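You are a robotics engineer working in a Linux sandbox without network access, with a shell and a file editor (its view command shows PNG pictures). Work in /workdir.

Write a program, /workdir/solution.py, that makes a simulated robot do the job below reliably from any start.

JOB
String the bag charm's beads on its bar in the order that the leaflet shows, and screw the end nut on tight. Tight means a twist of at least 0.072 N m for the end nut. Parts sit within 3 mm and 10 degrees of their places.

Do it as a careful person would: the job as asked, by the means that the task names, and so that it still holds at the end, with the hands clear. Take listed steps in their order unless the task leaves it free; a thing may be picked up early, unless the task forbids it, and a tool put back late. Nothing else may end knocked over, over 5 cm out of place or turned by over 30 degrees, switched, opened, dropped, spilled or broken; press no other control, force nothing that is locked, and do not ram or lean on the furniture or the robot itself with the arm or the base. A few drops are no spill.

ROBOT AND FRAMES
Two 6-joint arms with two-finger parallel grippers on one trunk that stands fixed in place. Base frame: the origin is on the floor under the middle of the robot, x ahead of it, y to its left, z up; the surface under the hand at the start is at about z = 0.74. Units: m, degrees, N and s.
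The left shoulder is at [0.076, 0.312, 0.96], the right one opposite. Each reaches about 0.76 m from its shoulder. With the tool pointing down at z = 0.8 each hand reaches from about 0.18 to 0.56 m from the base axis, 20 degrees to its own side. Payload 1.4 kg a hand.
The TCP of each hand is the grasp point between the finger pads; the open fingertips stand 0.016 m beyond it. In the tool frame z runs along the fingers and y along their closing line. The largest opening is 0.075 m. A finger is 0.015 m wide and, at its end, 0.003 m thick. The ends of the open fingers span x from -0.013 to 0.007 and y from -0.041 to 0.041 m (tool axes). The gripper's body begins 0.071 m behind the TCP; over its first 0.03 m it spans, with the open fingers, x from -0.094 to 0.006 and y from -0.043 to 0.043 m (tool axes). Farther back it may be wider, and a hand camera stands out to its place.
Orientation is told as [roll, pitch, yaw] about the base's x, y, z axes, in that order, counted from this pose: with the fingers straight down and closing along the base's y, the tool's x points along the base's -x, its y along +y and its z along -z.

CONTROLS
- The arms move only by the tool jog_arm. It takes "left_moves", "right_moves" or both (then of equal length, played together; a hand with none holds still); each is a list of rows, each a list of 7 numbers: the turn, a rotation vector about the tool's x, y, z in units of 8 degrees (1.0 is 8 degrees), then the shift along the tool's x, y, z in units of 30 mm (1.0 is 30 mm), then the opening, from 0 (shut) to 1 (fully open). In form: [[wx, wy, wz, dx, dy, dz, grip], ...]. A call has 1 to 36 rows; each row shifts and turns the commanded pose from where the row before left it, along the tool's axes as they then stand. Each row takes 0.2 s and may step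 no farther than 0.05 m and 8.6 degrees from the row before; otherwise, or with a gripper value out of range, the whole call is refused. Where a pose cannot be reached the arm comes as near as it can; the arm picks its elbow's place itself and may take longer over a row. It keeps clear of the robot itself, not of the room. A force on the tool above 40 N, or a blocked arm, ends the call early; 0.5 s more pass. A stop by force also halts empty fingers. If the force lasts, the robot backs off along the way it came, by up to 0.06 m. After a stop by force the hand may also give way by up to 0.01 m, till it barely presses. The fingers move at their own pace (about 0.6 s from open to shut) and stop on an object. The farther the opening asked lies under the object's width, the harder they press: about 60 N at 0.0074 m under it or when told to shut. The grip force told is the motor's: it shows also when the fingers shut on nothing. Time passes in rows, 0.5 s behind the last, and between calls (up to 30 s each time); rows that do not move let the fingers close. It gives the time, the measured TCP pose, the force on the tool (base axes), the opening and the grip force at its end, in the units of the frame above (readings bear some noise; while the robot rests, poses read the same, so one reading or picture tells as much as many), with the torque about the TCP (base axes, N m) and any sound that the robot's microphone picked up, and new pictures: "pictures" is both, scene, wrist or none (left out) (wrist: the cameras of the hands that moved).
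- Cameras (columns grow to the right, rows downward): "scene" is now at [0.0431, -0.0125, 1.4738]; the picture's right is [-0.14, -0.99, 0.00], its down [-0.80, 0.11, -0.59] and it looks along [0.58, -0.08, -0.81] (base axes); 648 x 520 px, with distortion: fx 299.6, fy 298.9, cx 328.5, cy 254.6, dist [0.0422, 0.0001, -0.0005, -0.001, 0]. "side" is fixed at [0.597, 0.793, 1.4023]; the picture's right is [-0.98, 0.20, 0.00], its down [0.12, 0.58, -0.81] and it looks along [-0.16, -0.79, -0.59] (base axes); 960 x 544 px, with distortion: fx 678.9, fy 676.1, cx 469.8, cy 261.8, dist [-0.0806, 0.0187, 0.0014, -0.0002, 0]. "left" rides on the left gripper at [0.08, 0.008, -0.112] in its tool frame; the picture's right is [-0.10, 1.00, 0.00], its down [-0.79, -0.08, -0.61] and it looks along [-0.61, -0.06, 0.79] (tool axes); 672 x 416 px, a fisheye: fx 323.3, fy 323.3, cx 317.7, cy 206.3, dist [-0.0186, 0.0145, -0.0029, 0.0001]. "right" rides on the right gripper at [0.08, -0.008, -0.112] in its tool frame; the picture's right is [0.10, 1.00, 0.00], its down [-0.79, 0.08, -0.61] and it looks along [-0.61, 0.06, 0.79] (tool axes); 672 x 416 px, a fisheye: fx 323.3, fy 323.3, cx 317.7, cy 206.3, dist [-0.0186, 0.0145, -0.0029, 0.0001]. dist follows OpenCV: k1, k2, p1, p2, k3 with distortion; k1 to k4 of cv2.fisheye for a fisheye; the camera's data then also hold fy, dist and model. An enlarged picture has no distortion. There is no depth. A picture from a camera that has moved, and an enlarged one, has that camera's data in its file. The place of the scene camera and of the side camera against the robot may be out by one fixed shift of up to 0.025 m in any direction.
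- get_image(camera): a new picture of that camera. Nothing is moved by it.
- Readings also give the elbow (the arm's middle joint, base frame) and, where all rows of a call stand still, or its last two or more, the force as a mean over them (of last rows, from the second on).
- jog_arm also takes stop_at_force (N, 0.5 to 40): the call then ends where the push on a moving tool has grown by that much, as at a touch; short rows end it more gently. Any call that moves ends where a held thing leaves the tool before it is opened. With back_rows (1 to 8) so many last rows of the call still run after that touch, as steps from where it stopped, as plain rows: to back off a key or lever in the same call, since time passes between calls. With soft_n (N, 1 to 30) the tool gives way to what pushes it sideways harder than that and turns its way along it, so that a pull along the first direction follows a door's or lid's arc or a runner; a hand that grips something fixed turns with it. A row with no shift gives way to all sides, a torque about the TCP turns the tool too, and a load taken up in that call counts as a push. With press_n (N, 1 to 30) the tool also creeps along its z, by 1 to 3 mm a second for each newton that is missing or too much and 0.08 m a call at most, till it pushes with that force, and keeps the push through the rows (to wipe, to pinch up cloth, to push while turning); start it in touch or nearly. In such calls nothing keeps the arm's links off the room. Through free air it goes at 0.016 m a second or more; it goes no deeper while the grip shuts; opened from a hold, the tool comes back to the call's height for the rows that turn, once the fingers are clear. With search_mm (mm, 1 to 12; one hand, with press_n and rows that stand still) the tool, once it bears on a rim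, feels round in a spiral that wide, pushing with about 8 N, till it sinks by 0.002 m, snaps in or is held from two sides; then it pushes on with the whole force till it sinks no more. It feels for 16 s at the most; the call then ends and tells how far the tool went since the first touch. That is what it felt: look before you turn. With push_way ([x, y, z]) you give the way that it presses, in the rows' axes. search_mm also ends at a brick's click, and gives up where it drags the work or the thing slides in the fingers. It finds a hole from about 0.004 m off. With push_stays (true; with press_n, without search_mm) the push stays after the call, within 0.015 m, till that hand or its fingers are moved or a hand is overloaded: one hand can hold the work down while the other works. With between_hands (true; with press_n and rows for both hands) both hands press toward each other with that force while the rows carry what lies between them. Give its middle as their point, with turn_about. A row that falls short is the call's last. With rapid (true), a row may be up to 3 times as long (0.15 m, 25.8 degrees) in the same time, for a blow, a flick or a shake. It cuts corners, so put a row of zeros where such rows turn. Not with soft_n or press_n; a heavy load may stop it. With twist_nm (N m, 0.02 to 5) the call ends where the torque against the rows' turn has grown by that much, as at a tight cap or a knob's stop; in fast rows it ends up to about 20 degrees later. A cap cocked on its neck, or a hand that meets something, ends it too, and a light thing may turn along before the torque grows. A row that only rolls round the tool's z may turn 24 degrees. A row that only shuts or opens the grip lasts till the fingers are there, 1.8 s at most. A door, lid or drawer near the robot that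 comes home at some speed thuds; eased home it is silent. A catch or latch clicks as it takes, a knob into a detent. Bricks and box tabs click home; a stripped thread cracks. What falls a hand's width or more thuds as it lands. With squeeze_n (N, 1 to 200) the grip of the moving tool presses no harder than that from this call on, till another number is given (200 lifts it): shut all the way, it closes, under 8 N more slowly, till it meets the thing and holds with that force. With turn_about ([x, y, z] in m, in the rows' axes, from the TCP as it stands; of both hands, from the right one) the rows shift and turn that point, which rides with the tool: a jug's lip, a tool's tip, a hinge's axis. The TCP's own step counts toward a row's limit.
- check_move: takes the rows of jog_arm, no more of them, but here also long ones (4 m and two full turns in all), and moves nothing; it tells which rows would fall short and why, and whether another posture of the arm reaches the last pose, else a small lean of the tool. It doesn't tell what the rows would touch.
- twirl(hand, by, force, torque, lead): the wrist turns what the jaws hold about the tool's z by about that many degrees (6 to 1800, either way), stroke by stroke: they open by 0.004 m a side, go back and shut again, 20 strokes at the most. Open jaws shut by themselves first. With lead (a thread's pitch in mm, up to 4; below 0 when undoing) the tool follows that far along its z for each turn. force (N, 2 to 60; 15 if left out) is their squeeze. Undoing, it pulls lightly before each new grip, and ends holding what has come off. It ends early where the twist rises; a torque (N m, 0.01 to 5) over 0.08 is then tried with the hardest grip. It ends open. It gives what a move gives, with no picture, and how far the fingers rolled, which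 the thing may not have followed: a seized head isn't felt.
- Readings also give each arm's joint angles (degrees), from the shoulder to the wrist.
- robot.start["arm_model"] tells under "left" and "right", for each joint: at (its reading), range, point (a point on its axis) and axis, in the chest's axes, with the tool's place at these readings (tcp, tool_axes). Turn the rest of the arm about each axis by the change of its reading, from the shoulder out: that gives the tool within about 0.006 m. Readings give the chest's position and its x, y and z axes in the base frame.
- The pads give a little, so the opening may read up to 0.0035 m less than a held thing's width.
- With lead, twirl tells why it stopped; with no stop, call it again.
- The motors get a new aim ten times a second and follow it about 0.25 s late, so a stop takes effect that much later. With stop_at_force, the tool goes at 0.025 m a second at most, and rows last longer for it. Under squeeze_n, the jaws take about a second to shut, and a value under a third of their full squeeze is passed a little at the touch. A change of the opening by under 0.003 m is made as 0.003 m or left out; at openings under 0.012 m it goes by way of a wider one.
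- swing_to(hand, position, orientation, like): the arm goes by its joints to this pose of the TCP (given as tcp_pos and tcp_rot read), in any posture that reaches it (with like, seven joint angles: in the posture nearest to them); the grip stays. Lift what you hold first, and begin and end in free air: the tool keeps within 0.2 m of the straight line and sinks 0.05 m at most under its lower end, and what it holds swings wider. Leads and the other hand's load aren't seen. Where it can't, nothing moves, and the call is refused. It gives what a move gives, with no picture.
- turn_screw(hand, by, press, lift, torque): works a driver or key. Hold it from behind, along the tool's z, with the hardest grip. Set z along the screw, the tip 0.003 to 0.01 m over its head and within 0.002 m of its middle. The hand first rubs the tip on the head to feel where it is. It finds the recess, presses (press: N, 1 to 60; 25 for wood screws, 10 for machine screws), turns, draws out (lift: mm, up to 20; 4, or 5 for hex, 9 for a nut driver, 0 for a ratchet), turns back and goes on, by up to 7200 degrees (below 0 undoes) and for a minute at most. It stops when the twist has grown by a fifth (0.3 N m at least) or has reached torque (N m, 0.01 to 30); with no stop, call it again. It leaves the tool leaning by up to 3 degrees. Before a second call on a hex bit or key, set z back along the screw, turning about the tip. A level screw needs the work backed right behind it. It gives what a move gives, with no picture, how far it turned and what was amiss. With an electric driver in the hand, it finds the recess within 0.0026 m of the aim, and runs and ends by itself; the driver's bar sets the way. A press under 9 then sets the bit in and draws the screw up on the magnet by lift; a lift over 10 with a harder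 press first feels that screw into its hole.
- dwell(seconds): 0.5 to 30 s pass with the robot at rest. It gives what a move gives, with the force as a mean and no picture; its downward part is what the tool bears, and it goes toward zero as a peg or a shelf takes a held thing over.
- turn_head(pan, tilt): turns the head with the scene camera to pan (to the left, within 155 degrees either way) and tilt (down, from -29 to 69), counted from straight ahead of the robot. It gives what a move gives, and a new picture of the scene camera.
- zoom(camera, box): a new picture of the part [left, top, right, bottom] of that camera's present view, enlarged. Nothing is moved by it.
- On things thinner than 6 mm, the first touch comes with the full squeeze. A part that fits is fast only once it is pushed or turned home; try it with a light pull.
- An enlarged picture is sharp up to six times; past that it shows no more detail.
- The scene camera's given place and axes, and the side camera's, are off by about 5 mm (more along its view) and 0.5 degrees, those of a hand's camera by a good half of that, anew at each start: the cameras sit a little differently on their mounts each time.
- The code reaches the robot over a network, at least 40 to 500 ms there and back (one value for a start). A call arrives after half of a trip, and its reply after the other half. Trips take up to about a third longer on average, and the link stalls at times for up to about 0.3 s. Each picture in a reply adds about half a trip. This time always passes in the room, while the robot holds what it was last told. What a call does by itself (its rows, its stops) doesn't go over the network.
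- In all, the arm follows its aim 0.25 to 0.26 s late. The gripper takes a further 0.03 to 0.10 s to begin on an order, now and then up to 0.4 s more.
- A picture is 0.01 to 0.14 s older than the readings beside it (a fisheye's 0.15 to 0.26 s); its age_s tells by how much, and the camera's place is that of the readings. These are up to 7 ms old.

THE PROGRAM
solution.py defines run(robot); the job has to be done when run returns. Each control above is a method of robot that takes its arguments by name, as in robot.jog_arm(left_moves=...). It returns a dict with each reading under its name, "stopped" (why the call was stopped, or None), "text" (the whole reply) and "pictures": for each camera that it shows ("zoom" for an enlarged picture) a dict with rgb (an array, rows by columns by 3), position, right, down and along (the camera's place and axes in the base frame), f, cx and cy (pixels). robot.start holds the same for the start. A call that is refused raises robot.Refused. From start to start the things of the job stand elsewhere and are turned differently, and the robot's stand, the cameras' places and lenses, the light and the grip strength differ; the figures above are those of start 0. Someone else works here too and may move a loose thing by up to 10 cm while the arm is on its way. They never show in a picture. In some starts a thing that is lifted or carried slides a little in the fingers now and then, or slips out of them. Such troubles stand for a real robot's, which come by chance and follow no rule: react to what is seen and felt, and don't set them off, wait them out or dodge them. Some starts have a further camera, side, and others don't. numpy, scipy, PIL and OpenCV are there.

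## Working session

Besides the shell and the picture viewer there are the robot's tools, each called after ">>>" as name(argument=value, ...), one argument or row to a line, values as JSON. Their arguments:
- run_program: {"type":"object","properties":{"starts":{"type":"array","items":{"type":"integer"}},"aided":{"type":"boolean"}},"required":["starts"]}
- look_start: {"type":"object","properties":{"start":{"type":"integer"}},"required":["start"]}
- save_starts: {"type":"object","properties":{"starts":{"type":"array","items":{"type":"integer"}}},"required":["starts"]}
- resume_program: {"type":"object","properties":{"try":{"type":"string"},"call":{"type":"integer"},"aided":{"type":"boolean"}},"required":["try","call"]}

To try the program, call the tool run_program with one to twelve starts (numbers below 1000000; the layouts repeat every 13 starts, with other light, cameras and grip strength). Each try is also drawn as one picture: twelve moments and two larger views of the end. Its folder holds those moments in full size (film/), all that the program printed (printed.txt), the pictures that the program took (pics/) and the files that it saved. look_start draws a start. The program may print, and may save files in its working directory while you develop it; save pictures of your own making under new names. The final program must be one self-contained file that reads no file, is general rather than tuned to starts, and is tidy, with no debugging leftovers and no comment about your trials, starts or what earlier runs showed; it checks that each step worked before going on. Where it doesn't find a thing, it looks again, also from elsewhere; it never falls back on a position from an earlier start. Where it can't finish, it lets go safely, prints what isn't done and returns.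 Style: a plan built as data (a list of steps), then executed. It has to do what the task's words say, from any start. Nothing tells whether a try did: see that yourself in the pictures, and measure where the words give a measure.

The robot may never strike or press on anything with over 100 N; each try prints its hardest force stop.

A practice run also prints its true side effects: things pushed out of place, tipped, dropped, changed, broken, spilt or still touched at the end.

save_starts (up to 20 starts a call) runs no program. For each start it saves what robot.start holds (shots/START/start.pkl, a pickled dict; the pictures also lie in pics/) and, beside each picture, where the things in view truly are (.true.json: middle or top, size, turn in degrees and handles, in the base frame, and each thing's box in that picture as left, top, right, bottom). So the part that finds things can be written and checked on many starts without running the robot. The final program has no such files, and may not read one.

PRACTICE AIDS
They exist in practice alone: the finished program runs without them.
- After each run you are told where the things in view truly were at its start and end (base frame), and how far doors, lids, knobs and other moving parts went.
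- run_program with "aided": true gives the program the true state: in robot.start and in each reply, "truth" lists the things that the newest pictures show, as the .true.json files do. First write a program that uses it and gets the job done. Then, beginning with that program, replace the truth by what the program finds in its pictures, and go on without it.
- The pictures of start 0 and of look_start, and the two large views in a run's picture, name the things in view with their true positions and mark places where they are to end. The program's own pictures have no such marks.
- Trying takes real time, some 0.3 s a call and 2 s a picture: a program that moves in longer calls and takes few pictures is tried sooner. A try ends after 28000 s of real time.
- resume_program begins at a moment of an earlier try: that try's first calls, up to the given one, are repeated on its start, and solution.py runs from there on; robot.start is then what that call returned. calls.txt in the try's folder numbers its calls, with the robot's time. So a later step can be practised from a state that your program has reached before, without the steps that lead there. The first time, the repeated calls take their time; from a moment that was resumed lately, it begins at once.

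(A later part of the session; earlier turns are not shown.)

```bash
cd /workdir && cat build.py && wc -l src/*.py && ls
```

```text
import glob,sys,re
src=''.join(open(f).read() for f in sorted(glob.glob('/workdir/src/*.py')))
if sys.argv[1:2]==['final']:
    src=''.join(l for l in src.splitlines(True) if '#DEV' not in l)
else:
    src+='\n'+open('/workdir/dev/prelude.py').read()+'\n'+'\n'.join(sys.argv[1:])+'\n'
compile(src,'solution.py','exec'); open('/workdir/solution.py','w').write(src); print(len(src.splitlines()),'lines')
    17 src/a_head.py
   133 src/b_geometry.py
   197 src/c_shapes.py
   211 src/d_vision.py
   175 src/e_survey.py
   126 src/f_arm.py
   162 src/g_site.py
   201 src/h_plan.py
   140 src/i_handling.py
   372 src/j_bar.py
   273 src/k_job.py
  2007 total
bad.py
build.py
dev
ims.py
mont.py
nutlog.py
pics
rep.py
runs
shots
solution.py
src
start0
zm.py
```

```bash
cd /workdir && python build.py final && sed -n 1,520p solution.py
```

```text
1968 lines
"""Strings the bag charm's beads on their bar in the leaflet's order and screws the end nut tight."""
from contextlib import suppress
from copy import copy
from dataclasses import dataclass, replace
from functools import partial

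import cv2
import numpy as np
from scipy.ndimage import maximum_filter
from scipy.optimize import linear_sum_assignment
from scipy.spatial import ConvexHull
from scipy.spatial.transform import Rotation

MM = 0.001
UP = np.array([0.0, 0.0, 1.0])
DOWN = np.diag([-1.0, 1.0, -1.0])
TABLE = 0.74


# ---------------------------------------------------------------------------------------------- geometry

def unit(v):
    v = np.asarray(v, float)
    return v / np.maximum(np.linalg.norm(v, axis=-1, keepdims=True), 1e-12)


def norm(v):
    return np.linalg.norm(v, axis=-1)


def wrap(degrees, period=360.0):
    return (degrees + period / 2) % period - period / 2


def angle_between(a, b):
    return np.degrees(np.arccos(np.clip((unit(a) * unit(b)).sum(-1), -1, 1)))


def azimuth(v):
    return np.degrees(np.arctan2(v[..., 1], v[..., 0]))


def turned(rotation_vector):
    return Rotation.from_rotvec(rotation_vector).as_matrix()


def turn_of(R):
    return Rotation.from_matrix(R).as_rotvec()


def euler(order, *degrees):
    angles = np.stack(np.broadcast_arrays(*degrees), -1)
    flat = Rotation.from_euler(order, angles.reshape(-1, len(order)), degrees=True).as_matrix()
    return flat.reshape(*angles.shape[:-1], 3, 3)


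def lean(yaw, tilt):
    """Tool axes with level jaws and the fingers leaning by tilt from straight down toward the bearing yaw."""
    return euler('ZY', yaw, -np.asarray(tilt)) @ DOWN


def grid(*ranges):
    return [g.ravel() for g in np.meshgrid(*ranges, indexing='ij')]


@dataclass
class Pose:
    p: np.ndarray
    R: np.ndarray

    def __matmul__(self, other):
        return Pose(self.p + self.R @ other.p, self.R @ other.R)

    def inverse(self):
        return Pose(-self.p @ self.R, self.R.T)

    def place(self, points):
        return self.p + np.asarray(points) @ self.R.T

    def local(self, points):
        return (np.asarray(points) - self.p) @ self.R

    def shifted(self, shift):
        return Pose(self.p + shift, self.R)

    def swung(self, centre, rotation_vector):
        turn = turned(rotation_vector)
        return Pose(centre + turn @ (self.p - centre), turn @ self.R)

    @property
    def axis(self):
        return self.R[:, 2]


class Chain:
    """Closed-form kinematics: a turntable, three parallel joints and two wrist joints whose axes meet."""
    JOINTS = [0, 1, 3, 4, 5, 6]
    LEAST_BEND = 14.0

    def __init__(self, start, side):
        model = start['arm_model'][side]
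        origin, axes = np.array(start['chest position']), np.array(start['chest axes'])
        self.at = np.array(model['at'])[self.JOINTS]
        self.low, self.high = np.array(model['range'], float)[self.JOINTS].T
        self.points = np.array(model['point'])[self.JOINTS] @ axes + origin
        self.axes = unit(np.array(model['axis'])[self.JOINTS] @ axes)
        self.tool = Pose(np.array(model['tcp']) @ axes + origin,
                         turned(turn_of((np.array(model['tool_axes']) @ axes).T)))
        self.base = self.points[0]
        wrist = self.points[5] + self.axes[5] * (self.axes[5] @ (self.points[4] - self.points[5]))
        self.wrist = self.tool.local(wrist)
        self.shoulder = self.points[1] - self.base
        self.links = norm(np.diff([*self.points[1:4], wrist], axis=0))
        self.zero = self._angles(self.tool.p, self.tool.R)
        nudged = [self.forward(self.at + step) for step in np.eye(6)]
        self.sense = np.sign(np.diag(wrap(np.array([self._angles(n.p, n.R) for n in nudged]) - self.zero)))
        self.low[2] = self.at[2] - self.zero[2] + self.LEAST_BEND

    def frames(self, q):
        frames = [Pose(np.zeros(3), np.eye(3))]
        for turn, point in zip(turned(self.axes * np.radians(q - self.at)[:, None]), self.points):
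            frames.append(frames[-1] @ Pose(point - turn @ point, turn))
        return frames

    def forward(self, q):
        return self.frames(q)[-1] @ self.tool

    def _angles(self, p, R):
        w = p + R @ self.wrist - self.base
        turn = np.arctan2(w[..., 1], w[..., 0])
        out = np.stack([np.cos(turn), np.sin(turn), 0 * turn], -1)
        side = np.cross(UP, out)
        z = R[..., 2]
        pitch = np.arctan2(z[..., 2], (z * out).sum(-1))
        swing = np.arcsin(np.clip((z * side).sum(-1), -1, 1))
        roll = np.arctan2(-(R[..., 0] * side).sum(-1), (R[..., 1] * side).sum(-1))
        upper, fore, hand = self.links
        r = np.hypot(w[..., 0], w[..., 1]) - np.hypot(*self.shoulder[:2]) - hand * np.cos(pitch)
        h = w[..., 2] - self.shoulder[2] - hand * np.sin(pitch)
        bend = np.arccos(np.clip((r * r + h * h - upper ** 2 - fore ** 2) / (2 * upper * fore), -1, 1))
        lift = np.arctan2(h, r) + np.arctan2(fore * np.sin(bend), upper + fore * np.cos(bend))
        return np.degrees(np.stack([turn, lift, bend, pitch - lift + bend, swing, roll], -1))

    def inverse(self, p, R):
        return self.at + self.sense * wrap(self._angles(p, R) - self.zero)

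    def margin(self, p, R):
        """Degrees left to the nearest joint limit; below zero where the pose is out of reach."""
        q = self.inverse(p, R)
        return np.minimum(q - self.low, self.high - q).min(-1)


# ------------------------------------------------------------------------------------------------ shapes

class Shape:
    """A body lofted through flat outlines along z, as points on its edges with the two faces that meet at each.

    creases and ribs say how plainly the outlines and the edges between them show (below zero: never);
    rims are further outlines on an end face, each with its crease.
    """

    def __init__(self, outlines, creases, ribs=0.0, rims=(), spacing=1.1 * MM):
        count = outlines.shape[1]
        along, up = np.roll(outlines, -1, 1) - outlines, np.diff(outlines, axis=0)
        walls = unit(np.cross(along[:-1], up))
        faces = np.concatenate([np.tile(-UP, (1, count, 1)), walls, np.tile(UP, (1, count, 1))])
        edges = [(outlines[i], along[i], faces[i], faces[i + 1], crease) for i, crease in enumerate(creases)]
        edges += [(outlines[i], up[i], np.roll(walls[i], 1, 0), walls[i], rib)
                  for i, rib in enumerate(np.broadcast_to(ribs, len(walls)))]
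        for rim, crease in rims:
            face = np.tile(UP * np.sign(rim[0, 2] - outlines[..., 2].mean()), (count, 1))
            edges.append((rim, np.roll(rim, -1, 0) - rim, face, face, crease))
        columns = []
        for begin, step, first, second, crease in edges:
            pieces = int(np.ceil(norm(step).max() / spacing))
            columns += [(begin + step * (k + 0.5) / pieces, step / pieces, first, second, np.full(count, crease))
                        for k in range(pieces)]
        self.points, self.steps, self.first, self.second, self.crease = map(np.concatenate, zip(*columns))
        self.smooth = (self.first * self.second).sum(1) > 0.96
        self.corners = outlines.reshape(-1, 3)
        self.bottom, self.top = outlines[0, 0, 2], outlines[-1, 0, 2]
        self.radius, self.extent = norm(self.corners[:, :2]).max(), norm(self.corners).max()

    def joined(self, other, shift=0.0):
        both = copy(self)
        for name in 'points', 'corners', 'steps', 'first', 'second', 'crease', 'smooth':
            more = getattr(other, name) + shift if name in ('points', 'corners') else getattr(other, name)
            setattr(both, name, np.concatenate([getattr(self, name), more]))
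        both.extent = max(self.extent, other.extent)
        return both

    def only(self, showing):
        part = copy(self)
        part.crease = np.where(showing, self.crease, -1)
        return part

    def bare(self):
        """The same shape showing nothing but its outline."""
        plain = copy(self)
        plain.crease = np.minimum(self.crease, 0)
        return plain

    def past(self, eye, bodies, margin=1.0 * MM):
        """What shows of the shape from eye past convex bodies, all given in the shape's own frame."""
        rest = self
        for corners in bodies:
            planes = ConvexHull(corners).equations
            inside = self.points @ planes[:, :3].T + planes[:, 3] - margin
            rate = (eye - self.points) @ planes[:, :3].T
            crossing = -inside / np.where(np.abs(rate) < 1e-12, 1e-12, rate)
            enters, leaves = np.where(rate < 0, crossing, 0).max(1), np.where(rate >= 0, crossing, 1).min(1)
            rest = rest.only(enters >= leaves)
        return rest

    def trace(self, pose):
        """The edges seen from the origin: points, picture normals, lengths in mm, weights, outline flags."""
        sight = unit(pose.local(np.zeros(3)) - self.points)
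        first, second = (self.first * sight).sum(1), (self.second * sight).sum(1)
        outline = (first > 0) != (second > 0)
        weight = np.where(outline, 1.0, self.crease * np.clip(np.minimum(first, second) * 6, 0, 1))
        seen = np.flatnonzero((weight > 0) & (self.crease >= 0))
        across = np.cross(self.steps[seen], sight[seen])
        outward = self.first[seen] + self.second[seen]
        facing = np.where(outline[seen] & self.smooth[seen], 0.0, np.sign((across * outward).sum(1) + 1e-12))
        normal = np.where(facing[:, None] == 0, outward, across * facing[:, None])
        points, normal = pose.place(self.points[seen]), normal @ pose.R.T
        return points, unit(normal[:, :2]), norm(across) / MM, weight[seen], outline[seen]

    def depth(self, R):
        """How far the body reaches below its middle when it is turned by R."""
        return -(self.corners @ np.swapaxes(R, -1, -2))[..., 2].min(-1)


class Lathe(Shape):
    """A turned body, from rings and rims given as (radius, height, crease) in mm from the bottom up.

    rests lists the tilts of its axis at which it can lie on a flat top.
    """

    def __init__(self, rings, rims=(), sides=0, ribs=0.0, mirrored=False, rests=(0,)):
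        rings, rims = np.array(rings, float), np.array(rims, float).reshape(-1, 3)
        if mirrored:
            rings = np.vstack([(rings * [1, -1, 1])[rings[:, 1] > 0][::-1], rings])
            rims = np.vstack([rims * [1, -1, 1], rims])
        angles = np.linspace(0, 2 * np.pi, sides or 48, endpoint=False)

        def circle(radius, height, _):
            return np.stack([radius * np.cos(angles), radius * np.sin(angles), height + 0 * angles], -1) * MM

        super().__init__(np.array([circle(*ring) for ring in rings]), rings[:, 2], ribs,
                         [(circle(*rim), rim[2]) for rim in rims])
        self.sides, self.mirrored, self.rests = sides, mirrored, rests
        self.width = 2 * self.radius * np.cos(angles[1] / 2)

    def attitudes(self, tilts, step=12):
        """The ways that it can be turned with its axis at these tilts, leaving out those that look alike."""
        spins = np.arange(0, 360 / self.sides - 1, step) if self.sides else [0]
        found = []
        for tilt in tilts:
            span = 180 if tilt == 90 and self.mirrored else 360
            count = max(1, round(span * np.sin(np.radians(tilt)) / step))
            flat = [180 / self.sides] if self.sides and tilt in self.rests[1:] else spins
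            found.append(euler('ZYZ', *grid(np.arange(count) * span / count, [tilt], flat)))
        return np.concatenate(found)


def rectangle(x0, x1, y0, y1, z):
    return np.array([[x1, y0, z], [x1, y1, z], [x0, y1, z], [x0, y0, z]]) * MM


def loft(rectangles, creases, **more):
    return Shape(np.array([rectangle(*r) for r in rectangles]), creases, **more)


SPACER = Lathe([(8.0, 3.5, 0.7), (6.5, 5.0, 0.7)], [(3.2, 5.0, 0.7), (2.55, 4.3, 0.7)], mirrored=True, rests=(0, 90))
ROUND = Lathe([(9.95, 0, 0), (9.55, 2.8, 0), (8.55, 5.2, 0), (6.9, 7.15, 0), (5.35, 8.45, 0.8)],
              [(3.2, 8.45, 0.7), (2.5, 7.8, 0.7)], mirrored=True, rests=(0, 51, 78))
MELON = Lathe([(13.5, 0, 0), (13.0, 3.4, 0), (11.9, 6.4, 0), (9.8, 8.8, 0), (8.45, 10.55, 0.8)],
              [(3.2, 10.55, 0.7), (2.45, 9.95, 0.7)], sides=10, ribs=0.15, mirrored=True, rests=(0, 55, 79))
HEXAGON = Lathe([(10.5, 5.55, 0.6), (8.45, 7.55, 0.6)], [(3.2, 7.55, 0.7), (2.4, 6.95, 0.7)],
                sides=6, ribs=0.6, mirrored=True, rests=(0, 90))
CUBE = Lathe([(11.5, 6.45, 0.5), (10.0, 8.0, 0.5)], [(3.55, 8.0, 0.7), (2.85, 7.4, 0.7)],
             sides=4, ribs=0.7, mirrored=True, rests=(0, 90))
NUT = Lathe([(7.05, -8.55, 0.5), (7.9, -7.85, 0), (8.2, -7.05, 0), (8.2, 1.65, 0), (7.9, 2.45, 0.9), (6.95, 5.85, 0),
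             (3.55, 8.35, 0), (0.1, 8.6, 0)], [(2.9, -8.55, 0.6), (2.2, -7.9, 0.8)], ribs=[0, 0, 0.1, 0, 0, 0, 0],
            rests=(0, 88))
BLOCK = loft([(-40, 40, -50, 50, -32), (-40, 40, -50, 50, 0)], [0, 0.7], ribs=0.3, spacing=3 * MM)
BOARD = loft([(-60, 60, -80, 80, -12), (-60, 60, -80, 80, 0)], [0, 0.7], spacing=4 * MM,
             rims=[(rectangle(-54, 54, -74, 74, 0), 0.7)])
LEAFLET = loft([(-148.5, 148.5, -210, 210, -3), (-148.5, 148.5, -210, 210, 0)], [0, 0], spacing=8 * MM)
PINS = np.array([[-28, -50, 0], [-28, 0, 0], [-28, 50, 0], [28, -25, 0], [28, 25, 0]]) * MM


def bar_end(free, bead=None, shown=22):
    """The top of the bar as it shows over the last bead, whose top lies free under the tip."""
    thread = [(2.0, -8.3, 2.5), *[(1.95, -6.9 + 1.4 * k, 1.3) for k in range(4)], (1.9, -1.9, 0), (0.9, 0, 1.0)]
    end = Lathe([(2.0, -min(free / MM, shown), -1)] + [ring for ring in thread if ring[1] > 1 - free / MM])
    if bead and not bead.sides and free < shown * MM:
        end = end.joined(bead, -(free + bead.top) * UP)
        end = end.only(end.points[:, 2] > -shown * MM)
    end.extent = shown * MM
    return end


def finger(opening, side, length=26):
    """The end of one finger, in a frame with the tool's axes that lies between the tips."""
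    inner = opening / 2 / MM
    return loft([(-4.8 - 0.76 * length, 7, *sorted([side * inner, side * (inner + 2.85 + 0.172 * length)]), -length),
                 (-4.8, 7, *sorted([side * inner, side * (inner + 2.85)]), -0.3)], [-1, 0], spacing=0.6 * MM)


def typical(colours):
    """The hue, saturation and brightness of the median colour."""
    return cv2.cvtColor(np.float32([[np.median(colours, 0)]]), cv2.COLOR_RGB2HSV)[0, 0]


@dataclass(frozen=True)
class Kind:
    """A part's shape and looks: ranges of hue, saturation and brightness against the table, and its least gloss."""
    name: str
    shape: Lathe
    hue: tuple = (-180, 180)
    saturation: tuple = (0.35, 1.0)
    brightness: tuple = (0.2, 3.0)
    gloss: float = 0.0

    def misfit(self, colours):
        """Zero for colours within the ranges, one where they have become unlikely."""
        hue, saturation, brightness = typical(colours)
        brightness = max(brightness, 0.02)
        gloss = np.ptp(np.quantile(colours.max(1), [0.1, 0.97])) / brightness
        return max(0.0, (abs(wrap(hue - np.mean(self.hue))) - np.ptp(self.hue) / 2) / 14,
                   max(self.saturation[0] - saturation, saturation - self.saturation[1]) / 0.17,
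                   (max(self.brightness[0] / brightness, brightness / self.brightness[1]) - 1) / 0.5,
                   (self.gloss - gloss) / 0.2)


END_NUT = Kind('end nut', NUT, saturation=(0, 0.28), brightness=(0.55, 1.2), gloss=0.3)
BEADS = [Kind('black spacer bead', SPACER, saturation=(0, 0.4), brightness=(0.01, 0.42)),
         Kind('gold spacer bead', SPACER, (32, 45), (0.42, 0.72), (0.5, 1.6)),
         Kind('green hexagon bead', HEXAGON, (88, 118)),
         Kind('pink melon bead', MELON, (-26, -10)),
         Kind('purple round bead', ROUND, (255, 290)),
         Kind('red round bead', ROUND, (-5, 10), (0.5, 1.0)),
         Kind('teal round bead', ROUND, (158, 188)),
         Kind('white hexagon bead', HEXAGON, saturation=(0, 0.18), brightness=(0.95, 3.0)),
         Kind('yellow cube bead', CUBE, (40, 58), (0.55, 1.0), (0.6, 3.0))]


# ------------------------------------------------------------------------------------------------ vision

FAINT = 0.035


class View:
    """A picture with its camera, whose frame has x to the right, y down and z along the view."""

    def __init__(self, picture, camera=None):
        self.rgb = picture.get('rgb')
        axes = np.array([picture['right'], picture['down'], picture['along']]).T
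        self.camera = camera or Pose(np.array(picture['position'], float), turned(turn_of(axes)))
        self.K = np.array([[picture['f'], 0, picture['cx']], [0, picture.get('fy', picture['f']), picture['cy']],
                           [0, 0, 1.0]])
        self.lens = cv2.fisheye if picture.get('model') == 'fisheye' else cv2
        self.dist = np.array(picture.get('dist', np.zeros(5)), float)

    def pixel(self, points):
        local = self.camera.local(points)
        flat = self.lens.projectPoints(local.reshape(-1, 1, 3), np.zeros(3), np.zeros(3), self.K, self.dist)[0]
        return flat.reshape(*local.shape[:-1], 2)

    def drop(self, point, z):
        """Where the line of sight through a point is at height z."""
        sight = point - self.camera.p
        return self.camera.p + sight * (z - self.camera.p[2]) / sight[..., 2:]

    def level_with(self, point, other):
        """Where the line of sight through a point is as far from the camera as another point."""
        return self.camera.p + unit(point - self.camera.p) * norm(other - self.camera.p)

    def steadied(self, pose, earlier):
        """A fitted pose whose distance, the least certain of it, is averaged with an earlier one's."""
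        return Pose(0.4 * pose.p + 0.6 * self.level_with(pose.p, earlier.p), pose.R)

    def shows(self, points, border=2):
        pixels = self.pixel(points)
        within = ((pixels > border) & (pixels < np.array(self.rgb.shape[1::-1]) - border)).all(-1)
        return within & (self.camera.local(points)[..., 2] > 0)

    def colours(self, points):
        """The colours at those of the points that are in the picture."""
        seen = points[self.shows(points)]
        return sample(self.rgb, self.pixel(seen)[None])[0] + 1.0 if len(seen) else np.full((1, 3), 128.0)

    def colours_about(self, centre, radius):
        across = np.column_stack(grid(*[np.linspace(-radius, radius, 13)] * 2))
        return self.colours(centre + across[norm(across) <= radius] @ self.camera.R.T[:2])


def sample(image, pixels):
    pixels = np.asarray(pixels, np.float32)
    return cv2.remap(image, pixels[..., 0], pixels[..., 1], cv2.INTER_LINEAR)


@dataclass
class Fit:
    pose: Pose
    score: float
    outline: float


class Patch:
    """A square cut from an enlarged picture, seen head-on and upright at a set scale, with its edges.

    What lies behind the hidden bodies, each given by its corners, is left out, and steps in brightness of less than
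    the share faint count for little.
    """
    BINS = 12
    CHANNELS = np.array([[0.33, 0.34, 0.33], [0.8, -0.8, 0.0], [0.3, 0.3, -0.6]], np.float32)

    def __init__(self, view, centre, half, per_mm, blur=1.0, hidden=(), faint=FAINT):
        sight = centre - view.camera.p
        right = unit(np.cross(sight, UP))
        self.camera = Pose(view.camera.p, np.array([right, np.cross(unit(sight), right), unit(sight)]).T)
        self.distance, self.per_mm = norm(sight), per_mm
        self.f, self.middle = per_mm / MM * self.distance, round(half / MM * per_mm)
        size = (2 * self.middle + 1,) * 2
        K = np.array([[self.f, 0, self.middle], [0, self.f, self.middle], [0, 0, 1]])
        H = view.K @ view.camera.R.T @ self.camera.R @ np.linalg.inv(K)
        shrink = view.K[0, 0] / self.f / (unit(sight) @ view.camera.axis)
        source = cv2.GaussianBlur(view.rgb, (0, 0), 0.4 * shrink) if shrink > 1.3 else view.rgb
        flags = cv2.INTER_LINEAR | cv2.WARP_INVERSE_MAP
        self.rgb = cv2.warpPerspective(source.astype(np.float32), H, size, flags=flags, borderMode=cv2.BORDER_REPLICATE)
        inside = cv2.warpPerspective(np.ones(source.shape[:2], np.float32), H, size, flags=flags)
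        self.shown = cv2.erode((inside > 0.99).astype(np.float32), np.ones((5, 5)))
        self._find_edges(blur * max(1.0, 0.8 / shrink), faint)
        for corners in hidden:
            outline = cv2.convexHull(self.pixel(self.camera.local(corners)).round().astype(np.int32))
            cv2.fillConvexPoly(self.shown, outline, 0)
            cv2.polylines(self.shown, [outline], True, 0, round(2 * per_mm))

    def _find_edges(self, blur, faint):
        smooth = cv2.GaussianBlur(np.log(self.rgb + 14) @ self.CHANNELS.T, (0, 0), blur)
        gain = np.hypot(blur, 0.8) * np.sqrt(2 * np.pi) / 8
        gx, gy = (cv2.Sobel(smooth, -1, *d) * gain for d in ((1, 0), (0, 1)))
        self.tensor = np.stack([(gx * gx).sum(2), (gx * gy).sum(2), (gy * gy).sum(2)], -1).astype(np.float32)
        power = self.tensor[..., 0] + self.tensor[..., 2]
        self.faint = max(faint ** 2, 4 * np.quantile(power[self.shown > 0], 0.3)) if self.shown.any() else 1.0

    def pixel(self, local):
        return local[..., :2] / local[..., 2:] * self.f + self.middle

    def ray(self, pixel):
        return unit(np.append((np.asarray(pixel, float) - self.middle) / self.f, 1))

    def edge_maps(self, slack):
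        """Per direction, how well an edge within slack of each pixel runs that way."""
        xx, xy, yy = np.moveaxis(self.tensor, -1, 0)
        power, angle = np.hypot(xx - yy, 2 * xy), 0.5 * np.arctan2(2 * xy, xx - yy)
        pixels = np.stack(np.meshgrid(*[np.arange(len(power))] * 2), -1)
        step = np.stack([np.cos(angle), np.sin(angle)], -1)
        ridge = (power >= sample(power, pixels + step)) & (power >= sample(power, pixels - step))
        strength = ridge * power / (power + 2 * self.faint) * self.shown
        reach = slack / MM * self.per_mm
        disc = cv2.getStructuringElement(cv2.MORPH_ELLIPSE, (2 * max(1, round(reach)) + 1,) * 2)
        maps = []
        for way in np.arange(self.BINS) * np.pi / self.BINS:
            aligned = (strength * np.exp(5 * (np.cos(2 * (angle - way)) - 1))).astype(np.float32)
            maps.append(cv2.GaussianBlur(cv2.dilate(aligned, disc), (0, 0), max(0.7, 0.7 * reach)))
        maps = np.array(maps)
        return (maps - 0.7 * maps.mean(0) - 0.12) * self.shown

    def template(self, shape, pose, count):
        """Evenly drawn edge points of a shape: pixel offsets from its middle, direction bins, weight of each."""
        points, normals, lengths, weights, _ = shape.trace(pose)
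        total = np.cumsum(lengths * weights)
        drawn = np.searchsorted(total, (np.arange(count) + 0.5) / count * total[-1])
        offsets = (self.pixel(points[drawn]) - self.pixel(pose.p)).round().astype(int)
        bins = (np.arctan2(normals[drawn, 1], normals[drawn, 0]) / np.pi * self.BINS).round().astype(int) % self.BINS
        return offsets, bins, total[-1] / count

    def sweep(self, maps, shape, poses, reach, stride, count=72):
        """Scores of each pose, given in this camera's frame, shifted over a square of pixels."""
        steps = int(reach / MM * self.per_mm / stride)
        pad = steps * stride + self.middle // 2
        padded = np.pad(maps, ((0, 0), (pad, pad), (pad, pad)))
        span = 2 * steps * stride + 1
        windows = np.lib.stride_tricks.sliding_window_view(padded, (span, span), (1, 2))[..., ::stride, ::stride]
        scores = []
        for pose in poses:
            offsets, bins, weight = self.template(shape, pose, count)
            x, y = np.clip(offsets + self.pixel(pose.p).round().astype(int) + pad - steps * stride,
                           0, windows.shape[1] - 1).T
            scores.append(windows[bins, y, x].sum(0) * weight)
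        return np.array(scores), (np.arange(2 * steps + 1) - steps) * stride

    def profiles(self, points, normals, reach):
        """Edge strength along each point's normal, with the offsets in pixels."""
        offsets = np.arange(-np.ceil(reach), np.ceil(reach) + 0.1, 0.5)
        pixels = self.pixel(points)
        xx, xy, yy = np.moveaxis(sample(self.tensor, pixels[:, None] + normals[:, None] * offsets[:, None]), -1, 0)
        nx, ny = normals[:, :1], normals[:, 1:]
        across = xx * nx * nx + 2 * xy * nx * ny + yy * ny * ny
        strength = across / (across + self.faint) * (across / (xx + yy + 1e-9)) ** 6
        peak = np.zeros(across.shape, bool)
        peak[:, 1:-1] = (across[:, 1:-1] > across[:, :-2]) & (across[:, 1:-1] >= across[:, 2:])
        shown = sample(self.shown, pixels[:, None])[:, 0]
        return strength * peak, offsets, shown

    def ripple(self, points):
        """How much the picture changes from top to bottom at each of the points, from 0 to 1."""
        pixels = self.pixel(self.camera.local(points))[None]
        change = sample(self.tensor, pixels)[0, :, 2]
        return change / (change + self.faint) * sample(self.shown, pixels)[0]

    def refine(self, shape, pose, slack=0.7 * MM, depth=0.02, tilt=20.0):
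        """Pulls a pose onto the edges near it; depth and tilt say how far it may stray along the view and turn."""
        first = pose = self.camera.inverse() @ pose
        stiffness = 1 / np.array([0.02, 0.02, depth, *np.radians([tilt] * 3)]) ** 2
        finest = max(0.13 * self.per_mm, 0.8)
```

```bash
cd /workdir && sed -n 520,1010p solution.py
```

```text
        finest = max(0.13 * self.per_mm, 0.8)
        for sigma in np.maximum(slack / MM * self.per_mm * 0.78 ** np.arange(10), finest):
            points, normals, lengths, weights, _ = shape.trace(pose)
            strength, offsets, shown = self.profiles(points, normals, 2.5 * sigma + 1)
            pull = strength * np.exp(-0.5 * (offsets / sigma) ** 2)
            keen = pull ** 2
            target = (keen * offsets).sum(1) / (keen.sum(1) + 1e-9)
            trust = lengths * weights * shown * pull.max(1) / sigma ** 2
            push = np.column_stack([normals, -(normals * points[:, :2]).sum(1) / points[:, 2]]) * self.f / points[:, 2:]
            J = np.hstack([push, np.cross(points - pose.p, push)])
            strayed = np.concatenate([pose.p - first.p, turn_of(pose.R @ first.R.T)])
            step = np.linalg.solve(J.T * trust @ J + np.diag(stiffness), J.T @ (trust * target) - stiffness * strayed)
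            pose = Pose(pose.p + step[:3], turned(step[3:]) @ pose.R)
        return self.rate(shape, self.camera @ pose, finest)

    def rate(self, shape, pose, slack):
        """How well a shape's edges show within slack pixels: in mm beyond chance, and as a share of its outline."""
        points, normals, lengths, weights, outline = shape.trace(self.camera.inverse() @ pose)
        strength, offsets, shown = self.profiles(points, normals, 4 * slack + 1)
        match = (strength * np.exp(-0.5 * (offsets / (1.5 * slack)) ** 2)).max(1)
        lengths = lengths * shown
        return Fit(pose, float((lengths * weights * (match - 0.25)).sum()),
                   float((lengths * match)[outline].sum() / (lengths[outline].sum() + 3)))


def find(view, shape, centre, turns, reach, scales=(1.0,), per_mm=7.0, tries=4, hidden=(), faint=FAINT, **freedom):
    """The best fit of a shape within reach of centre; it may be turned in any of the given ways."""
    wide = Patch(view, centre, reach + 1.15 * shape.extent + 20 * MM / per_mm, 0.43 * per_mm, 0.9, hidden, faint)
    poses = [Pose(UP * wide.distance * scale, wide.camera.R.T @ R) for R in turns for scale in scales]
    scores, offsets = wide.sweep(wide.edge_maps(3.1 * MM / per_mm), shape, poses, reach, 2)
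    fits, close = [], None
    peaks, places = (sorted(np.argwhere(scores == around), key=lambda index: -scores[tuple(index)])
                     for around in (maximum_filter(scores, (1, 3, 3)), maximum_filter(scores.max(0), 7)))
    for k, row, column in peaks[:tries] + places[1:tries - 2]:
        pose = wide.camera @ Pose(wide.ray(wide.middle + offsets[[column, row]]) * poses[k].p[2], poses[k].R)
        if close is None or norm(close.pixel(close.camera.local(pose.p)) - close.middle) > 12:
            close = Patch(view, pose.p, 1.15 * shape.extent + 30 * MM / per_mm, per_mm, 1.0, hidden, faint)
        fits.append(close.refine(shape, pose, 4.9 * MM / per_mm, **freedom))
    return max(fits, key=lambda fit: fit.score)


# ------------------------------------------------------------------------------------------------ survey

BOARD_TOP, BLOCK_TOP, LEAFLET_MIDDLE, LEAFLET_TILT = TABLE - BOARD.bottom, TABLE - BLOCK.bottom, TABLE + 0.131, 60
BAR_ABOVE_BLOCK, BAR_LENGTH = 0.117, 0.113
PAPER = 1.3


@dataclass(eq=False)
class Sighting:
    kind: Kind
    pose: Pose
    score: float


def apart(found, distance):
    """The best of each cluster, best first."""
    kept = []
    for one in sorted(found, key=lambda one: -one.score):
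        if all(norm(one.pose.p - other.pose.p) > distance for other in kept):
            kept.append(one)
    return kept


def covers(view, corners, point, margin=0.0):
    """Whether the point lies within the outline of a convex body in the picture, or within margin of it."""
    hull = cv2.convexHull(view.pixel(corners).astype(np.float32))
    pixels_off = -cv2.pointPolygonTest(hull, tuple(map(float, view.pixel(point))), True)
    return pixels_off * norm(point - view.camera.p) / view.K[0, 0] < margin


def scan(view, shape, height, turns, per_mm, least, taken=()):
    """Poses of a large thing whose middle is at a known height, anywhere in the picture but on taken ones."""
    def settled(fit):
        return replace(fit, pose=Pose(view.drop(fit.pose.p, height), fit.pose.R))

    seeds = np.column_stack(grid(np.arange(0.33, 0.9, 0.1), np.arange(-0.5, 0.55, 0.1), [height]))
    rough = [settled(find(view, shape, seed, turns, 0.055, per_mm=per_mm, tries=1, tilt=3))
             for seed in seeds[view.shows(seeds)]]
    free = [fit for fit in rough if not any(covers(view, corners, fit.pose.p) for corners in taken)]
    fine = [settled(find(view, shape, fit.pose.p, turns, 0.012, (0.97, 1, 1.03), 1.3 * per_mm, tilt=3))
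            for fit in apart(free, shape.extent)[:4]]
    return [fit.pose for fit in apart(fine, shape.extent) if fit.score > least]


def outside(pose, shape, points):
    """How far the points are outside the plan of a box; below zero inside it."""
    return (np.abs(pose.local(points)[..., :2]) - shape.corners[:, :2].max(0)).max(-1)


def level(pose):
    return Pose(pose.p, euler('Z', azimuth(pose.R[:, 0])))


@dataclass
class Furniture:
    leaflet: Pose
    boards: list
    block: Pose

    @classmethod
    def seen_in(cls, view):
        yaws = np.arange(-20, 21, 4)
        leaflets = scan(view, LEAFLET, LEAFLET_MIDDLE, euler('ZY', yaws, -LEAFLET_TILT), 0.5, 450)
        taken = [leaflet.place(LEAFLET.corners) for leaflet in leaflets[:1]]
        boards = scan(view, BOARD, BOARD_TOP, euler('Z', yaws), 1.2, 260, taken)
        taken += [board.place(BOARD.corners) for board in boards]
        blocks = scan(view, BLOCK, BLOCK_TOP, euler('Z', yaws), 1.3, 120, taken)
        return cls(leaflets[0], [level(board) for board in boards], level(blocks[0])) if leaflets and blocks else None

    @property
    def tip(self):
        return self.block.p + BAR_ABOVE_BLOCK * UP

    @property
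    def tops(self):
        return [(board, BOARD) for board in self.boards] + [(self.block, BLOCK)]

    def floor(self, points, border=0.0):
        """The height of the top under each point; boards and the block count as wider by border."""
        height = np.full(np.shape(points)[:-1], TABLE)
        for pose, shape in self.tops:
            height = np.where(outside(pose, shape, points) < border, pose.p[2], height)
        return height

    def rest(self, view, point, rise):
        """Where a thing lies that is seen in line with the point and has its middle rise above its top."""
        on_table = view.drop(point, TABLE + rise)
        for pose, shape in self.tops:
            on_top = view.drop(point, pose.p[2] + rise)
            if outside(pose, shape, on_top) + outside(pose, shape, on_table) < 7 * MM:
                return on_top
        return on_table

    def table_colour(self, view, near):
        points = np.column_stack(grid(np.arange(0.25, 0.7, 0.02), np.arange(-0.6, 0.6, 0.02), [TABLE]))
        points = points[view.shows(points) & (self.floor(points, 0.03) == TABLE)]
        return np.median(view.colours(points[np.argsort(norm(points - near))[:50]]), 0)


def small_things(view, centre):
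    """Points in line with everything in an enlarged picture that has a bead's size and a closed outline."""
    patch = Patch(view, centre, 0.2, 2.0)
    maps = patch.edge_maps(1.0 * MM)
    pose = Pose(UP * patch.distance, patch.camera.R.T)
    scores = [patch.sweep(maps, shape, [pose], 0.185, 2) for shape in (SPACER, ROUND, MELON, CUBE, NUT)]
    best, offsets = np.max([score[0] for score, _ in scores], axis=0).astype(np.float32), scores[0][1]
    rows, columns = np.nonzero((best == cv2.dilate(best, np.ones((13, 13)))) & (best > 3))
    order = np.argsort(-best[rows, columns])
    return [patch.camera.place(patch.ray(patch.middle + offsets[[columns[k], rows[k]]]) * patch.distance)
            for k in order]


def sight(view, kind, place, grey, furniture):
    """Fits a part at a place in the scene camera's picture, also as lying half hidden behind a board or the block."""
    shape = kind.shape
    fit = find(view, shape, place, shape.attitudes(shape.rests, 15), 5 * MM, per_mm=3.6, tries=3, depth=2 * MM, tilt=8)
    if fit.score < 10:
        faint = find(view, shape.bare(), place, shape.attitudes(shape.rests, 30), 5 * MM, per_mm=1.7, tries=2,
                     depth=2 * MM, tilt=8)
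        fit = max(fit, faint, key=lambda one: one.score)
    rest = furniture.rest(view, fit.pose.p, shape.depth(fit.pose.R))
    behind = view.drop(place, TABLE + 7 * MM)
    for top, body in furniture.tops:
        corners = top.place(body.corners)
        if 0 < outside(top, body, behind) < 0.04 and covers(view, corners, behind + 5 * MM * unit(top.p - behind)) \
                and norm(top.p - view.camera.p) < norm(behind - view.camera.p):
            part = find(view, shape, behind, shape.attitudes(range(0, 91, 22), 20), 7 * MM, per_mm=3.6,
                        hidden=[corners], depth=2 * MM)
            if part.score > fit.score:
                fit, rest = part, view.drop(part.pose.p, TABLE + shape.depth(part.pose.R))
    misfit = kind.misfit(view.colours_about(fit.pose.p, 0.7 * shape.radius) / grey)
    return Sighting(kind, Pose(rest, fit.pose.R), (fit.score + 3) * 10 * MM / shape.extent * max(0.0, 1 - 0.6 * misfit))


def sight_parts(view, centre, furniture, kinds):
    """The parts of these kinds that lie about in an enlarged picture."""
    bar = np.array([furniture.block.p, furniture.tip, furniture.tip + [0, MM, 0]])
    spots = [point for point in small_things(view, centre) if view.shows(point, 24)
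             and not covers(view, furniture.leaflet.place(LEAFLET.corners), point, -8 * MM)
             and not covers(view, bar, point, 9 * MM)]
    sightings = []
    for point in spots[:30]:
        place = furniture.rest(view, point, 8 * MM)
        grey = furniture.table_colour(view, place)
        colours = view.colours_about(place, 5.5 * MM) / grey
        sightings += [sight(view, kind, place, grey, furniture) for kind in kinds if kind.misfit(colours) < 1.3]
    return [sighting for sighting in sightings if sighting.score > 6]


def read_leaflet(view, leaflet):
    """The beads in the order of the leaflet's panels, by the part drawn in the top right corner of each.

    The panels stand five to a row; the first shows the bar and the last the end nut.
    """
    def ink(right, down):
        across, along = grid(right + np.linspace(-5, 5, 9), down + np.linspace(-4, 4, 9))
        points = leaflet.place(LEAFLET.corners.max(0) - np.column_stack([along, across, 0 * along]) * MM)
        if not view.shows(points).all():
            raise Trouble('part of the leaflet is out of view')
        return view.colours(points)

    corners = [(78.3 + 80.4 * column, 39.4 + 87.6 * row) for row in range(2) for column in range(5)]
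    icons = [PAPER * ink(right, down) / np.median(ink(right - 8, down + 22), 0) for right, down in corners]
    drawn = [icon.min() < 0.82 * PAPER for icon in icons] + [False]
    *beads, nut = icons[1:max(2, drawn.index(False))]
    misfits = np.array([[kind.misfit(icon) for kind in BEADS] for icon in beads]).reshape(-1, len(BEADS))
    paleness = np.array([[typical(icon)[1] - np.mean(kind.saturation) for kind in BEADS] for icon in beads])
    panels, kinds = linear_sum_assignment(misfits + paleness.reshape(misfits.shape) ** 2)
    room = BAR_LENGTH - sum(2 * BEADS[k].shape.top for k in kinds)
    if not 2 * MM < room < 0.015 or misfits[panels, kinds].max() > 0.9 or typical(nut)[1] > 0.35:
        raise Trouble('the leaflet could not be read')
    return [BEADS[k] for k in kinds]


# --------------------------------------------------------------------------------------------------- arms

class Trouble(Exception):
    """A step did not work as meant."""


TIPS = np.array([0.0, 0.0, 0.016])
CORNER = np.array([0.005, 0.0, 0.016])
WIDEST = 0.075


class Arm:
    """One arm with its hand and camera. Poses are those of the arm's own readings."""
    ROW_SHIFT, ROW_TURN, ROWS = 0.03, 8.0, 36

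    def __init__(self, robot, side):
        self.robot, self.side, self.sign = robot, side, 1 if side == 'left' else -1
        self.chain = Chain(robot.start, side)
        self._read(robot.start)
        self.aim, self.opening = self.pose, WIDEST
        self.lag = Pose(np.zeros(3), np.eye(3))
        self.lens = robot.start['pictures'].get(side) or robot.get_image(camera=side)['pictures'][side]
        self.mount = self.pose.inverse() @ View(self.lens).camera
        self.mount_error, self.grey = np.zeros(3), np.full(3, 128.0)
        self.kind = self.hold = None

    def _read(self, reply):
        self.pose = Pose(np.array(reply[self.side + '_tcp_pos']), euler('xyz', *reply[self.side + '_tcp_rot']) @ DOWN)
        self.width, self.torque = reply[self.side + '_width'], np.array(reply[self.side + '_ft_torque'])

    def _rows(self, goal):
        """Rows from the present aim to a goal, rounded as the controller rounds them."""
        turn = np.degrees(norm(turn_of(self.aim.R.T @ goal.R)))
        for left in range(int(max(norm(goal.p - self.aim.p) / 0.045, turn / 8.3)) + 1, 0, -1):
            shift = np.round(self.aim.local(goal.p) / left, 4)
            turn = np.round(np.degrees(turn_of(self.aim.R.T @ goal.R)) / left, 1)
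            self.aim = self.aim @ Pose(shift, turned(np.radians(turn)))
            yield [float(v) for v in (*turn / self.ROW_TURN, *shift / self.ROW_SHIFT, self.opening / WIDEST)]

    def _play(self, rows, **options):
        """Plays rows. Where the controller stops or cuts them short, the aim starts anew from the hand's pose."""
        for first in range(0, len(rows), self.ROWS):
            try:
                reply = self.robot.jog_arm(**{self.side + '_moves': rows[first:first + self.ROWS]}, **options)
            except self.robot.Refused as refusal:
                self.aim = self.pose
                raise Trouble(f'the {self.side} arm refused a move: {refusal}')
            self._read(reply)
            if reply['stopped']:
                self.aim = self.pose
                raise Trouble(f'the {self.side} arm {reply["stopped"].split(";")[0]}')
            if 'out of reach' in reply['text']:
                self.aim = self.lagging(self.pose)
                raise Trouble(f'the {self.side} arm cannot reach that far')

    def move(self, *goals):
        self._play([row for goal in goals for row in self._rows(goal)])

    def shift(self, way, step=4 * MM):
        """Moves the aim in a straight line, by about step a row."""
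        count, begin = int(norm(way) / step) + 1, self.aim
        self.move(*[begin.shifted(way * min(k / count, 1)) for k in range(1, count + 2)])

    def grip(self, opening, **options):
        self.opening = min(opening, WIDEST)
        self._play([[0.0] * 6 + [self.opening / WIDEST]] * 2, **options)

    def lagging(self, pose):
        """The aim that brings the hand to a pose if it lags as it last did."""
        return Pose(pose.p - self.lag.p, self.lag.R.T @ pose.R)

    def ease(self, goal, by_way_of=()):
        """Comes down to a pose with each joint turning the same way every time."""
        aim = self.lagging(goal)
        if self.chain.margin(aim.p, aim.R) < -8:
            raise Trouble(f'the {self.side} arm cannot reach that far')
        q = self.chain.inverse(aim.p, aim.R)
        rise = self.chain.inverse(aim.p + 15 * MM * UP, aim.R) - q
        rise = np.where(rise < -0.1, -1, 1) * np.clip(np.abs(rise), 1.3, 8.0)
        exact = self.chain.forward(q).inverse() @ aim
        self.move(*by_way_of, *[self.chain.forward(q + part * rise) @ exact for part in (1, 1, 0.6, 0.3, 0.1, 0, 0, 0)])
        lag = self.pose.p - aim.p
        if norm(lag) > 0.035:
            self.aim = self.aim.shifted(lag / 2)
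            raise Trouble(f'the {self.side} arm fell short by {norm(lag) / MM:.0f} mm')
        self.lag = Pose(lag, self.pose.R @ aim.R.T)

    @property
    def eye(self):
        return self.pose.place(self.mount.p + self.mount_error)

    def look(self, centre, half):
        """An enlarged picture from the hand's camera of what lies within half of centre."""
        whole = View(self.lens, Pose(self.eye, self.pose.R @ self.mount.R))
        size = np.array(whole.rgb.shape[1::-1]) - 1
        radius = int(np.clip(whole.K[0, 0] * half / norm(centre - self.eye), 56, size.min() // 2))
        middle = np.clip(whole.pixel(centre), radius, size - radius).astype(int)
        box = [int(v) for v in (*middle - radius, *middle + radius)]
        reply = self.robot.zoom(camera=self.side, box=box)
        view = View(reply['pictures']['zoom'])
        view.camera = view.camera.shifted(self.pose.R @ self.mount_error)
        return view

    def calibrate(self):
        """Finds where the camera sits on its mount from how it sees the fingertips, and how it sees the table."""
        self.grip(0.05)
        tips = self.pose.place(TIPS)
        view = self.look(tips - 0.008 * self.pose.axis, 0.052)
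        jaws = finger(self.width, 1).joined(finger(self.width, -1))
        fit = find(view, jaws, tips, [self.pose.R], 0.012, np.arange(0.91, 1.1, 0.03), 6, 3, depth=0.01, tilt=0.5)
        if fit.outline < 0.55:
            raise Trouble(f'the {self.side} camera does not show the fingertips')
        self.mount_error = self.mount_error + TIPS - self.pose.local(fit.pose.p)
        self.grey = np.median(view.colours_about(tips + 0.02 * self.pose.axis, 0.02), 0)

    def fingers(self):
        """The corners of both fingers in the tool's frame."""
        return [finger(self.width, side, 45).corners + TIPS for side in (1, -1)]


# ----------------------------------------------------------------------------------------------- the site

def hand_balls(opening):
    """Rows of centre and radius, in the tool's frame, of balls that cover a hand; the large ones allow a margin."""
    balls = [(x, side * (opening / 2 / MM + 1.5), 14.5, 1.5) for x in (4.5, 1.5, -1.5, -4.5, -7) for side in (1, -1)]
    for z in 11, 7, 2, -4, -11, -20, -31, -44, -58:
        radius = np.interp(z, [-58, -10, 16], [13, 3.7, 1.5])
        balls += [(x, side * (opening / 2 / MM + radius), z, radius)
                  for x in (7 - min(radius, 5), -7 - 0.8 * (16 - z) + radius) for side in (1, -1)]
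    balls += [(x, y, -86, 26) for x in (-78, -44, -10) for y in (-26, 0, 26)]
    balls += [(-44, 0, -125, 48), (-44, 0, -166, 50), (15, 0, -112, 24), (48, 0, -112, 24), (80, 0, -112, 29)]
    return np.array(balls) * MM


def carried(balls, p, R):
    """The centres of the balls for each tool pose."""
    return p[..., None, :] + balls[:, :3] @ np.swapaxes(R, -1, -2)


@dataclass
class Solid:
    """A box, given by its middle and half sizes, grown by radius about its own z."""
    pose: Pose
    half: tuple
    radius: float = 0.0

    @classmethod
    def post(cls, foot, radius, height):
        return cls(Pose(foot + UP * height / 2, np.eye(3)), (0, 0, height / 2), radius)

    def distance(self, points):
        over = np.abs(self.pose.local(points)) - self.half
        plan = norm(np.maximum(over[..., :2], 0)) + np.minimum(over[..., :2].max(-1), 0) - self.radius
        return np.where((plan > 0) & (over[..., 2] > 0), np.hypot(plan, over[..., 2]), np.maximum(plan, over[..., 2]))


def clearance(solids, balls, p, R):
    centres = carried(balls, p, R)
    return np.min([(solid.distance(centres) - balls[:, 3]).min(-1) for solid in solids], axis=0)


class Site:
    """What stands where, as the scene camera saw it, and the ways of the arms around it."""
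    PLINTH = Solid(Pose(np.array([-0.2, 0, 0.67]), np.eye(3)), (0.38, 0.8, 0.19))
    HALF_WIDTH, ROOM = 0.6, 0.014

    def __init__(self, arms):
        self.arms = arms
        self.furniture = None
        self.sightings, self.strung = [], []
        self.offset = np.zeros(3)

    @property
    def free(self):
        """How much of the bar stands over the beads."""
        return BAR_LENGTH - sum(2 * kind.shape.top for kind in self.strung)

    @property
    def bar(self):
        return bar_end(self.free, self.strung[-1].shape if self.strung else None)

    def crown(self, eye, cap):
        """What shows from eye of the last beads on the bar under a cap, all about the last bead's middle."""
        *_, under, last = [kind.shape for kind in self.strung]
        crown, drop = last.past(eye, [cap]), (last.top + under.top) * UP
        if not (last.sides or under.sides):
            crown = crown.joined(under.past(eye + drop, [last.corners + drop]), -drop)
            crown.extent = drop[2] + under.top
        return crown

    def other(self, arm):
        return self.arms[1 - self.arms.index(arm)]

    def best(self, kind):
        return next((sighting for sighting in self.sightings if sighting.kind is kind), None)

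    def forget(self, sighting):
        self.sightings = [other for other in self.sightings if other is not sighting]

    def solids(self, but=None):
        """Everything to keep clear of, but for one sighting."""
        furniture = self.furniture
        solids = [self.PLINTH, Solid(Pose(np.array([0.5, 0, TABLE - 0.1]), np.eye(3)), (1, 1, 0.1)),
                  Solid(furniture.leaflet, LEAFLET.corners.max(0) + 6 * MM)]
        solids += [Solid(Pose(furniture.block.p + [0, side * (self.HALF_WIDTH + 0.2), 0], np.eye(3)), (1, 0.2, 1))
                   for side in (1, -1)]
        solids.append(Solid.post(furniture.block.p, 0.018, BAR_ABOVE_BLOCK + 0.012))
        solids += [Solid(top.shifted(UP * shape.bottom / 2), np.ptp(shape.corners, axis=0) / 2)
                   for top, shape in furniture.tops]
        posts = [(pin, 2 * MM, 7 * MM) for board in furniture.boards for pin in board.place(PINS)
                 if but is None or norm((pin - but.pose.p)[:2]) > 5 * MM]
        for sighting in self.sightings:
            if sighting is not but and (sighting.score > 20 or sighting is self.best(sighting.kind)):
                rise = sighting.kind.shape.depth(sighting.pose.R)
                posts.append((sighting.pose.p - rise * UP, sighting.kind.shape.radius + 2 * MM, 2 * rise))
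        return solids + [Solid.post(*post) for post in posts]

    def hand_solids(self, pose, opening=0.04):
        balls = hand_balls(opening)
        balls = balls[(balls[:, 3] > 4.5 * MM) | (balls[:, 2] > 12 * MM) & (balls[:, 0] > 3 * MM)]
        return [Solid.post(centre - UP * radius, radius, 2 * radius)
                for centre, radius in zip(pose.place(balls[:, :3]), balls[:, 3])]

    def route(self, arm, goal):
        """The shortest of a few ways to a goal that keeps clear of everything, as poses a row apart."""
        solids = self.solids() + self.hand_solids(self.other(arm).pose) if self.furniture else [self.PLINTH]
        balls = hand_balls(max(arm.width, arm.opening))
        if arm.kind:
            balls = np.vstack([balls, [*arm.hold.p, arm.kind.shape.extent]])
        ends = [arm.pose, goal]
        needed = [min(self.ROOM, clearance(solids, balls, end.p, end.R) - 2 * MM) for end in ends]
        least_margin = min(2.0, arm.chain.margin(arm.pose.p, arm.pose.R))
        best, best_gap = None, -np.inf
        for way in detours(arm.chain, ends):
            if min(arm.chain.margin(pose.p, pose.R) for pose in way[1:-1]) < least_margin:
                continue
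            legs = [joint_line(arm.chain, *leg) for leg in zip(way, way[1:])]
            p, R = (np.array([getattr(pose, part) for leg in legs for pose in leg]) for part in 'pR')
            gap = 0.0
            if len(p):
                wanted = np.min([need + 0.2 * norm(p - end.p) for need, end in zip(needed, ends)], axis=0)
                gap = (clearance(solids, balls, p, R) - np.minimum(wanted, self.ROOM)).min()
            if gap > best_gap:
                best, best_gap = legs, gap
            if gap >= 0:
                break
        if best_gap < -0.012:
            raise Trouble(f'the {arm.side} arm has no clear way')
        stride = 2 if arm.kind else 3
        return [pose for leg in best if leg for pose in leg[stride - 1:-1:stride] + leg[-1:] * 2]

    def travel(self, arm, goal):
        arm.ease(goal, [pose.shifted(-arm.lag.p) for pose in self.route(arm, goal.shifted(15 * MM * UP))])

    def park(self, arm):
        """Takes a hand out of the way and out of the scene camera's view."""
        y = self.furniture.block.p[1] + arm.sign * 0.4 if self.furniture else arm.sign * 0.33
        goal = Pose(np.array([0.25, y, 0.98]), lean(0, 0))
        if norm(goal.p - arm.pose.p) > 0.02:
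            arm.move(*self.route(arm, goal))


def detours(chain, ends):
    """Ways between two poses that are raised and drawn in toward the shoulder by various amounts, shortest first."""
    inward = [unit((chain.base - end.p) * [1, 1, 0]) for end in ends]
    ways = []
    for height in 0.0, 0.81, 0.85, 0.89, 0.93, 0.97, 1.02:
        lifted = [end.shifted(UP * max(height - end.p[2], 0)) for end in ends]
        for pulls in (0, 0), (0.07, 0), (0, 0.07), (0.07, 0.07), (0.15, 0.15):
            drawn = [end.shifted(way * pull) for end, way, pull in zip(lifted, inward, pulls)]
            ways += [[ends[0], lifted[0], *drawn, lifted[1], ends[1]], [ends[0], *drawn, ends[1]]]
    return sorted(ways, key=lambda way: norm(np.diff([pose.p for pose in way], axis=0)).sum())


def joint_line(chain, begin, end):
    """Poses a short way apart from begin to end, along which the joints turn evenly."""
```

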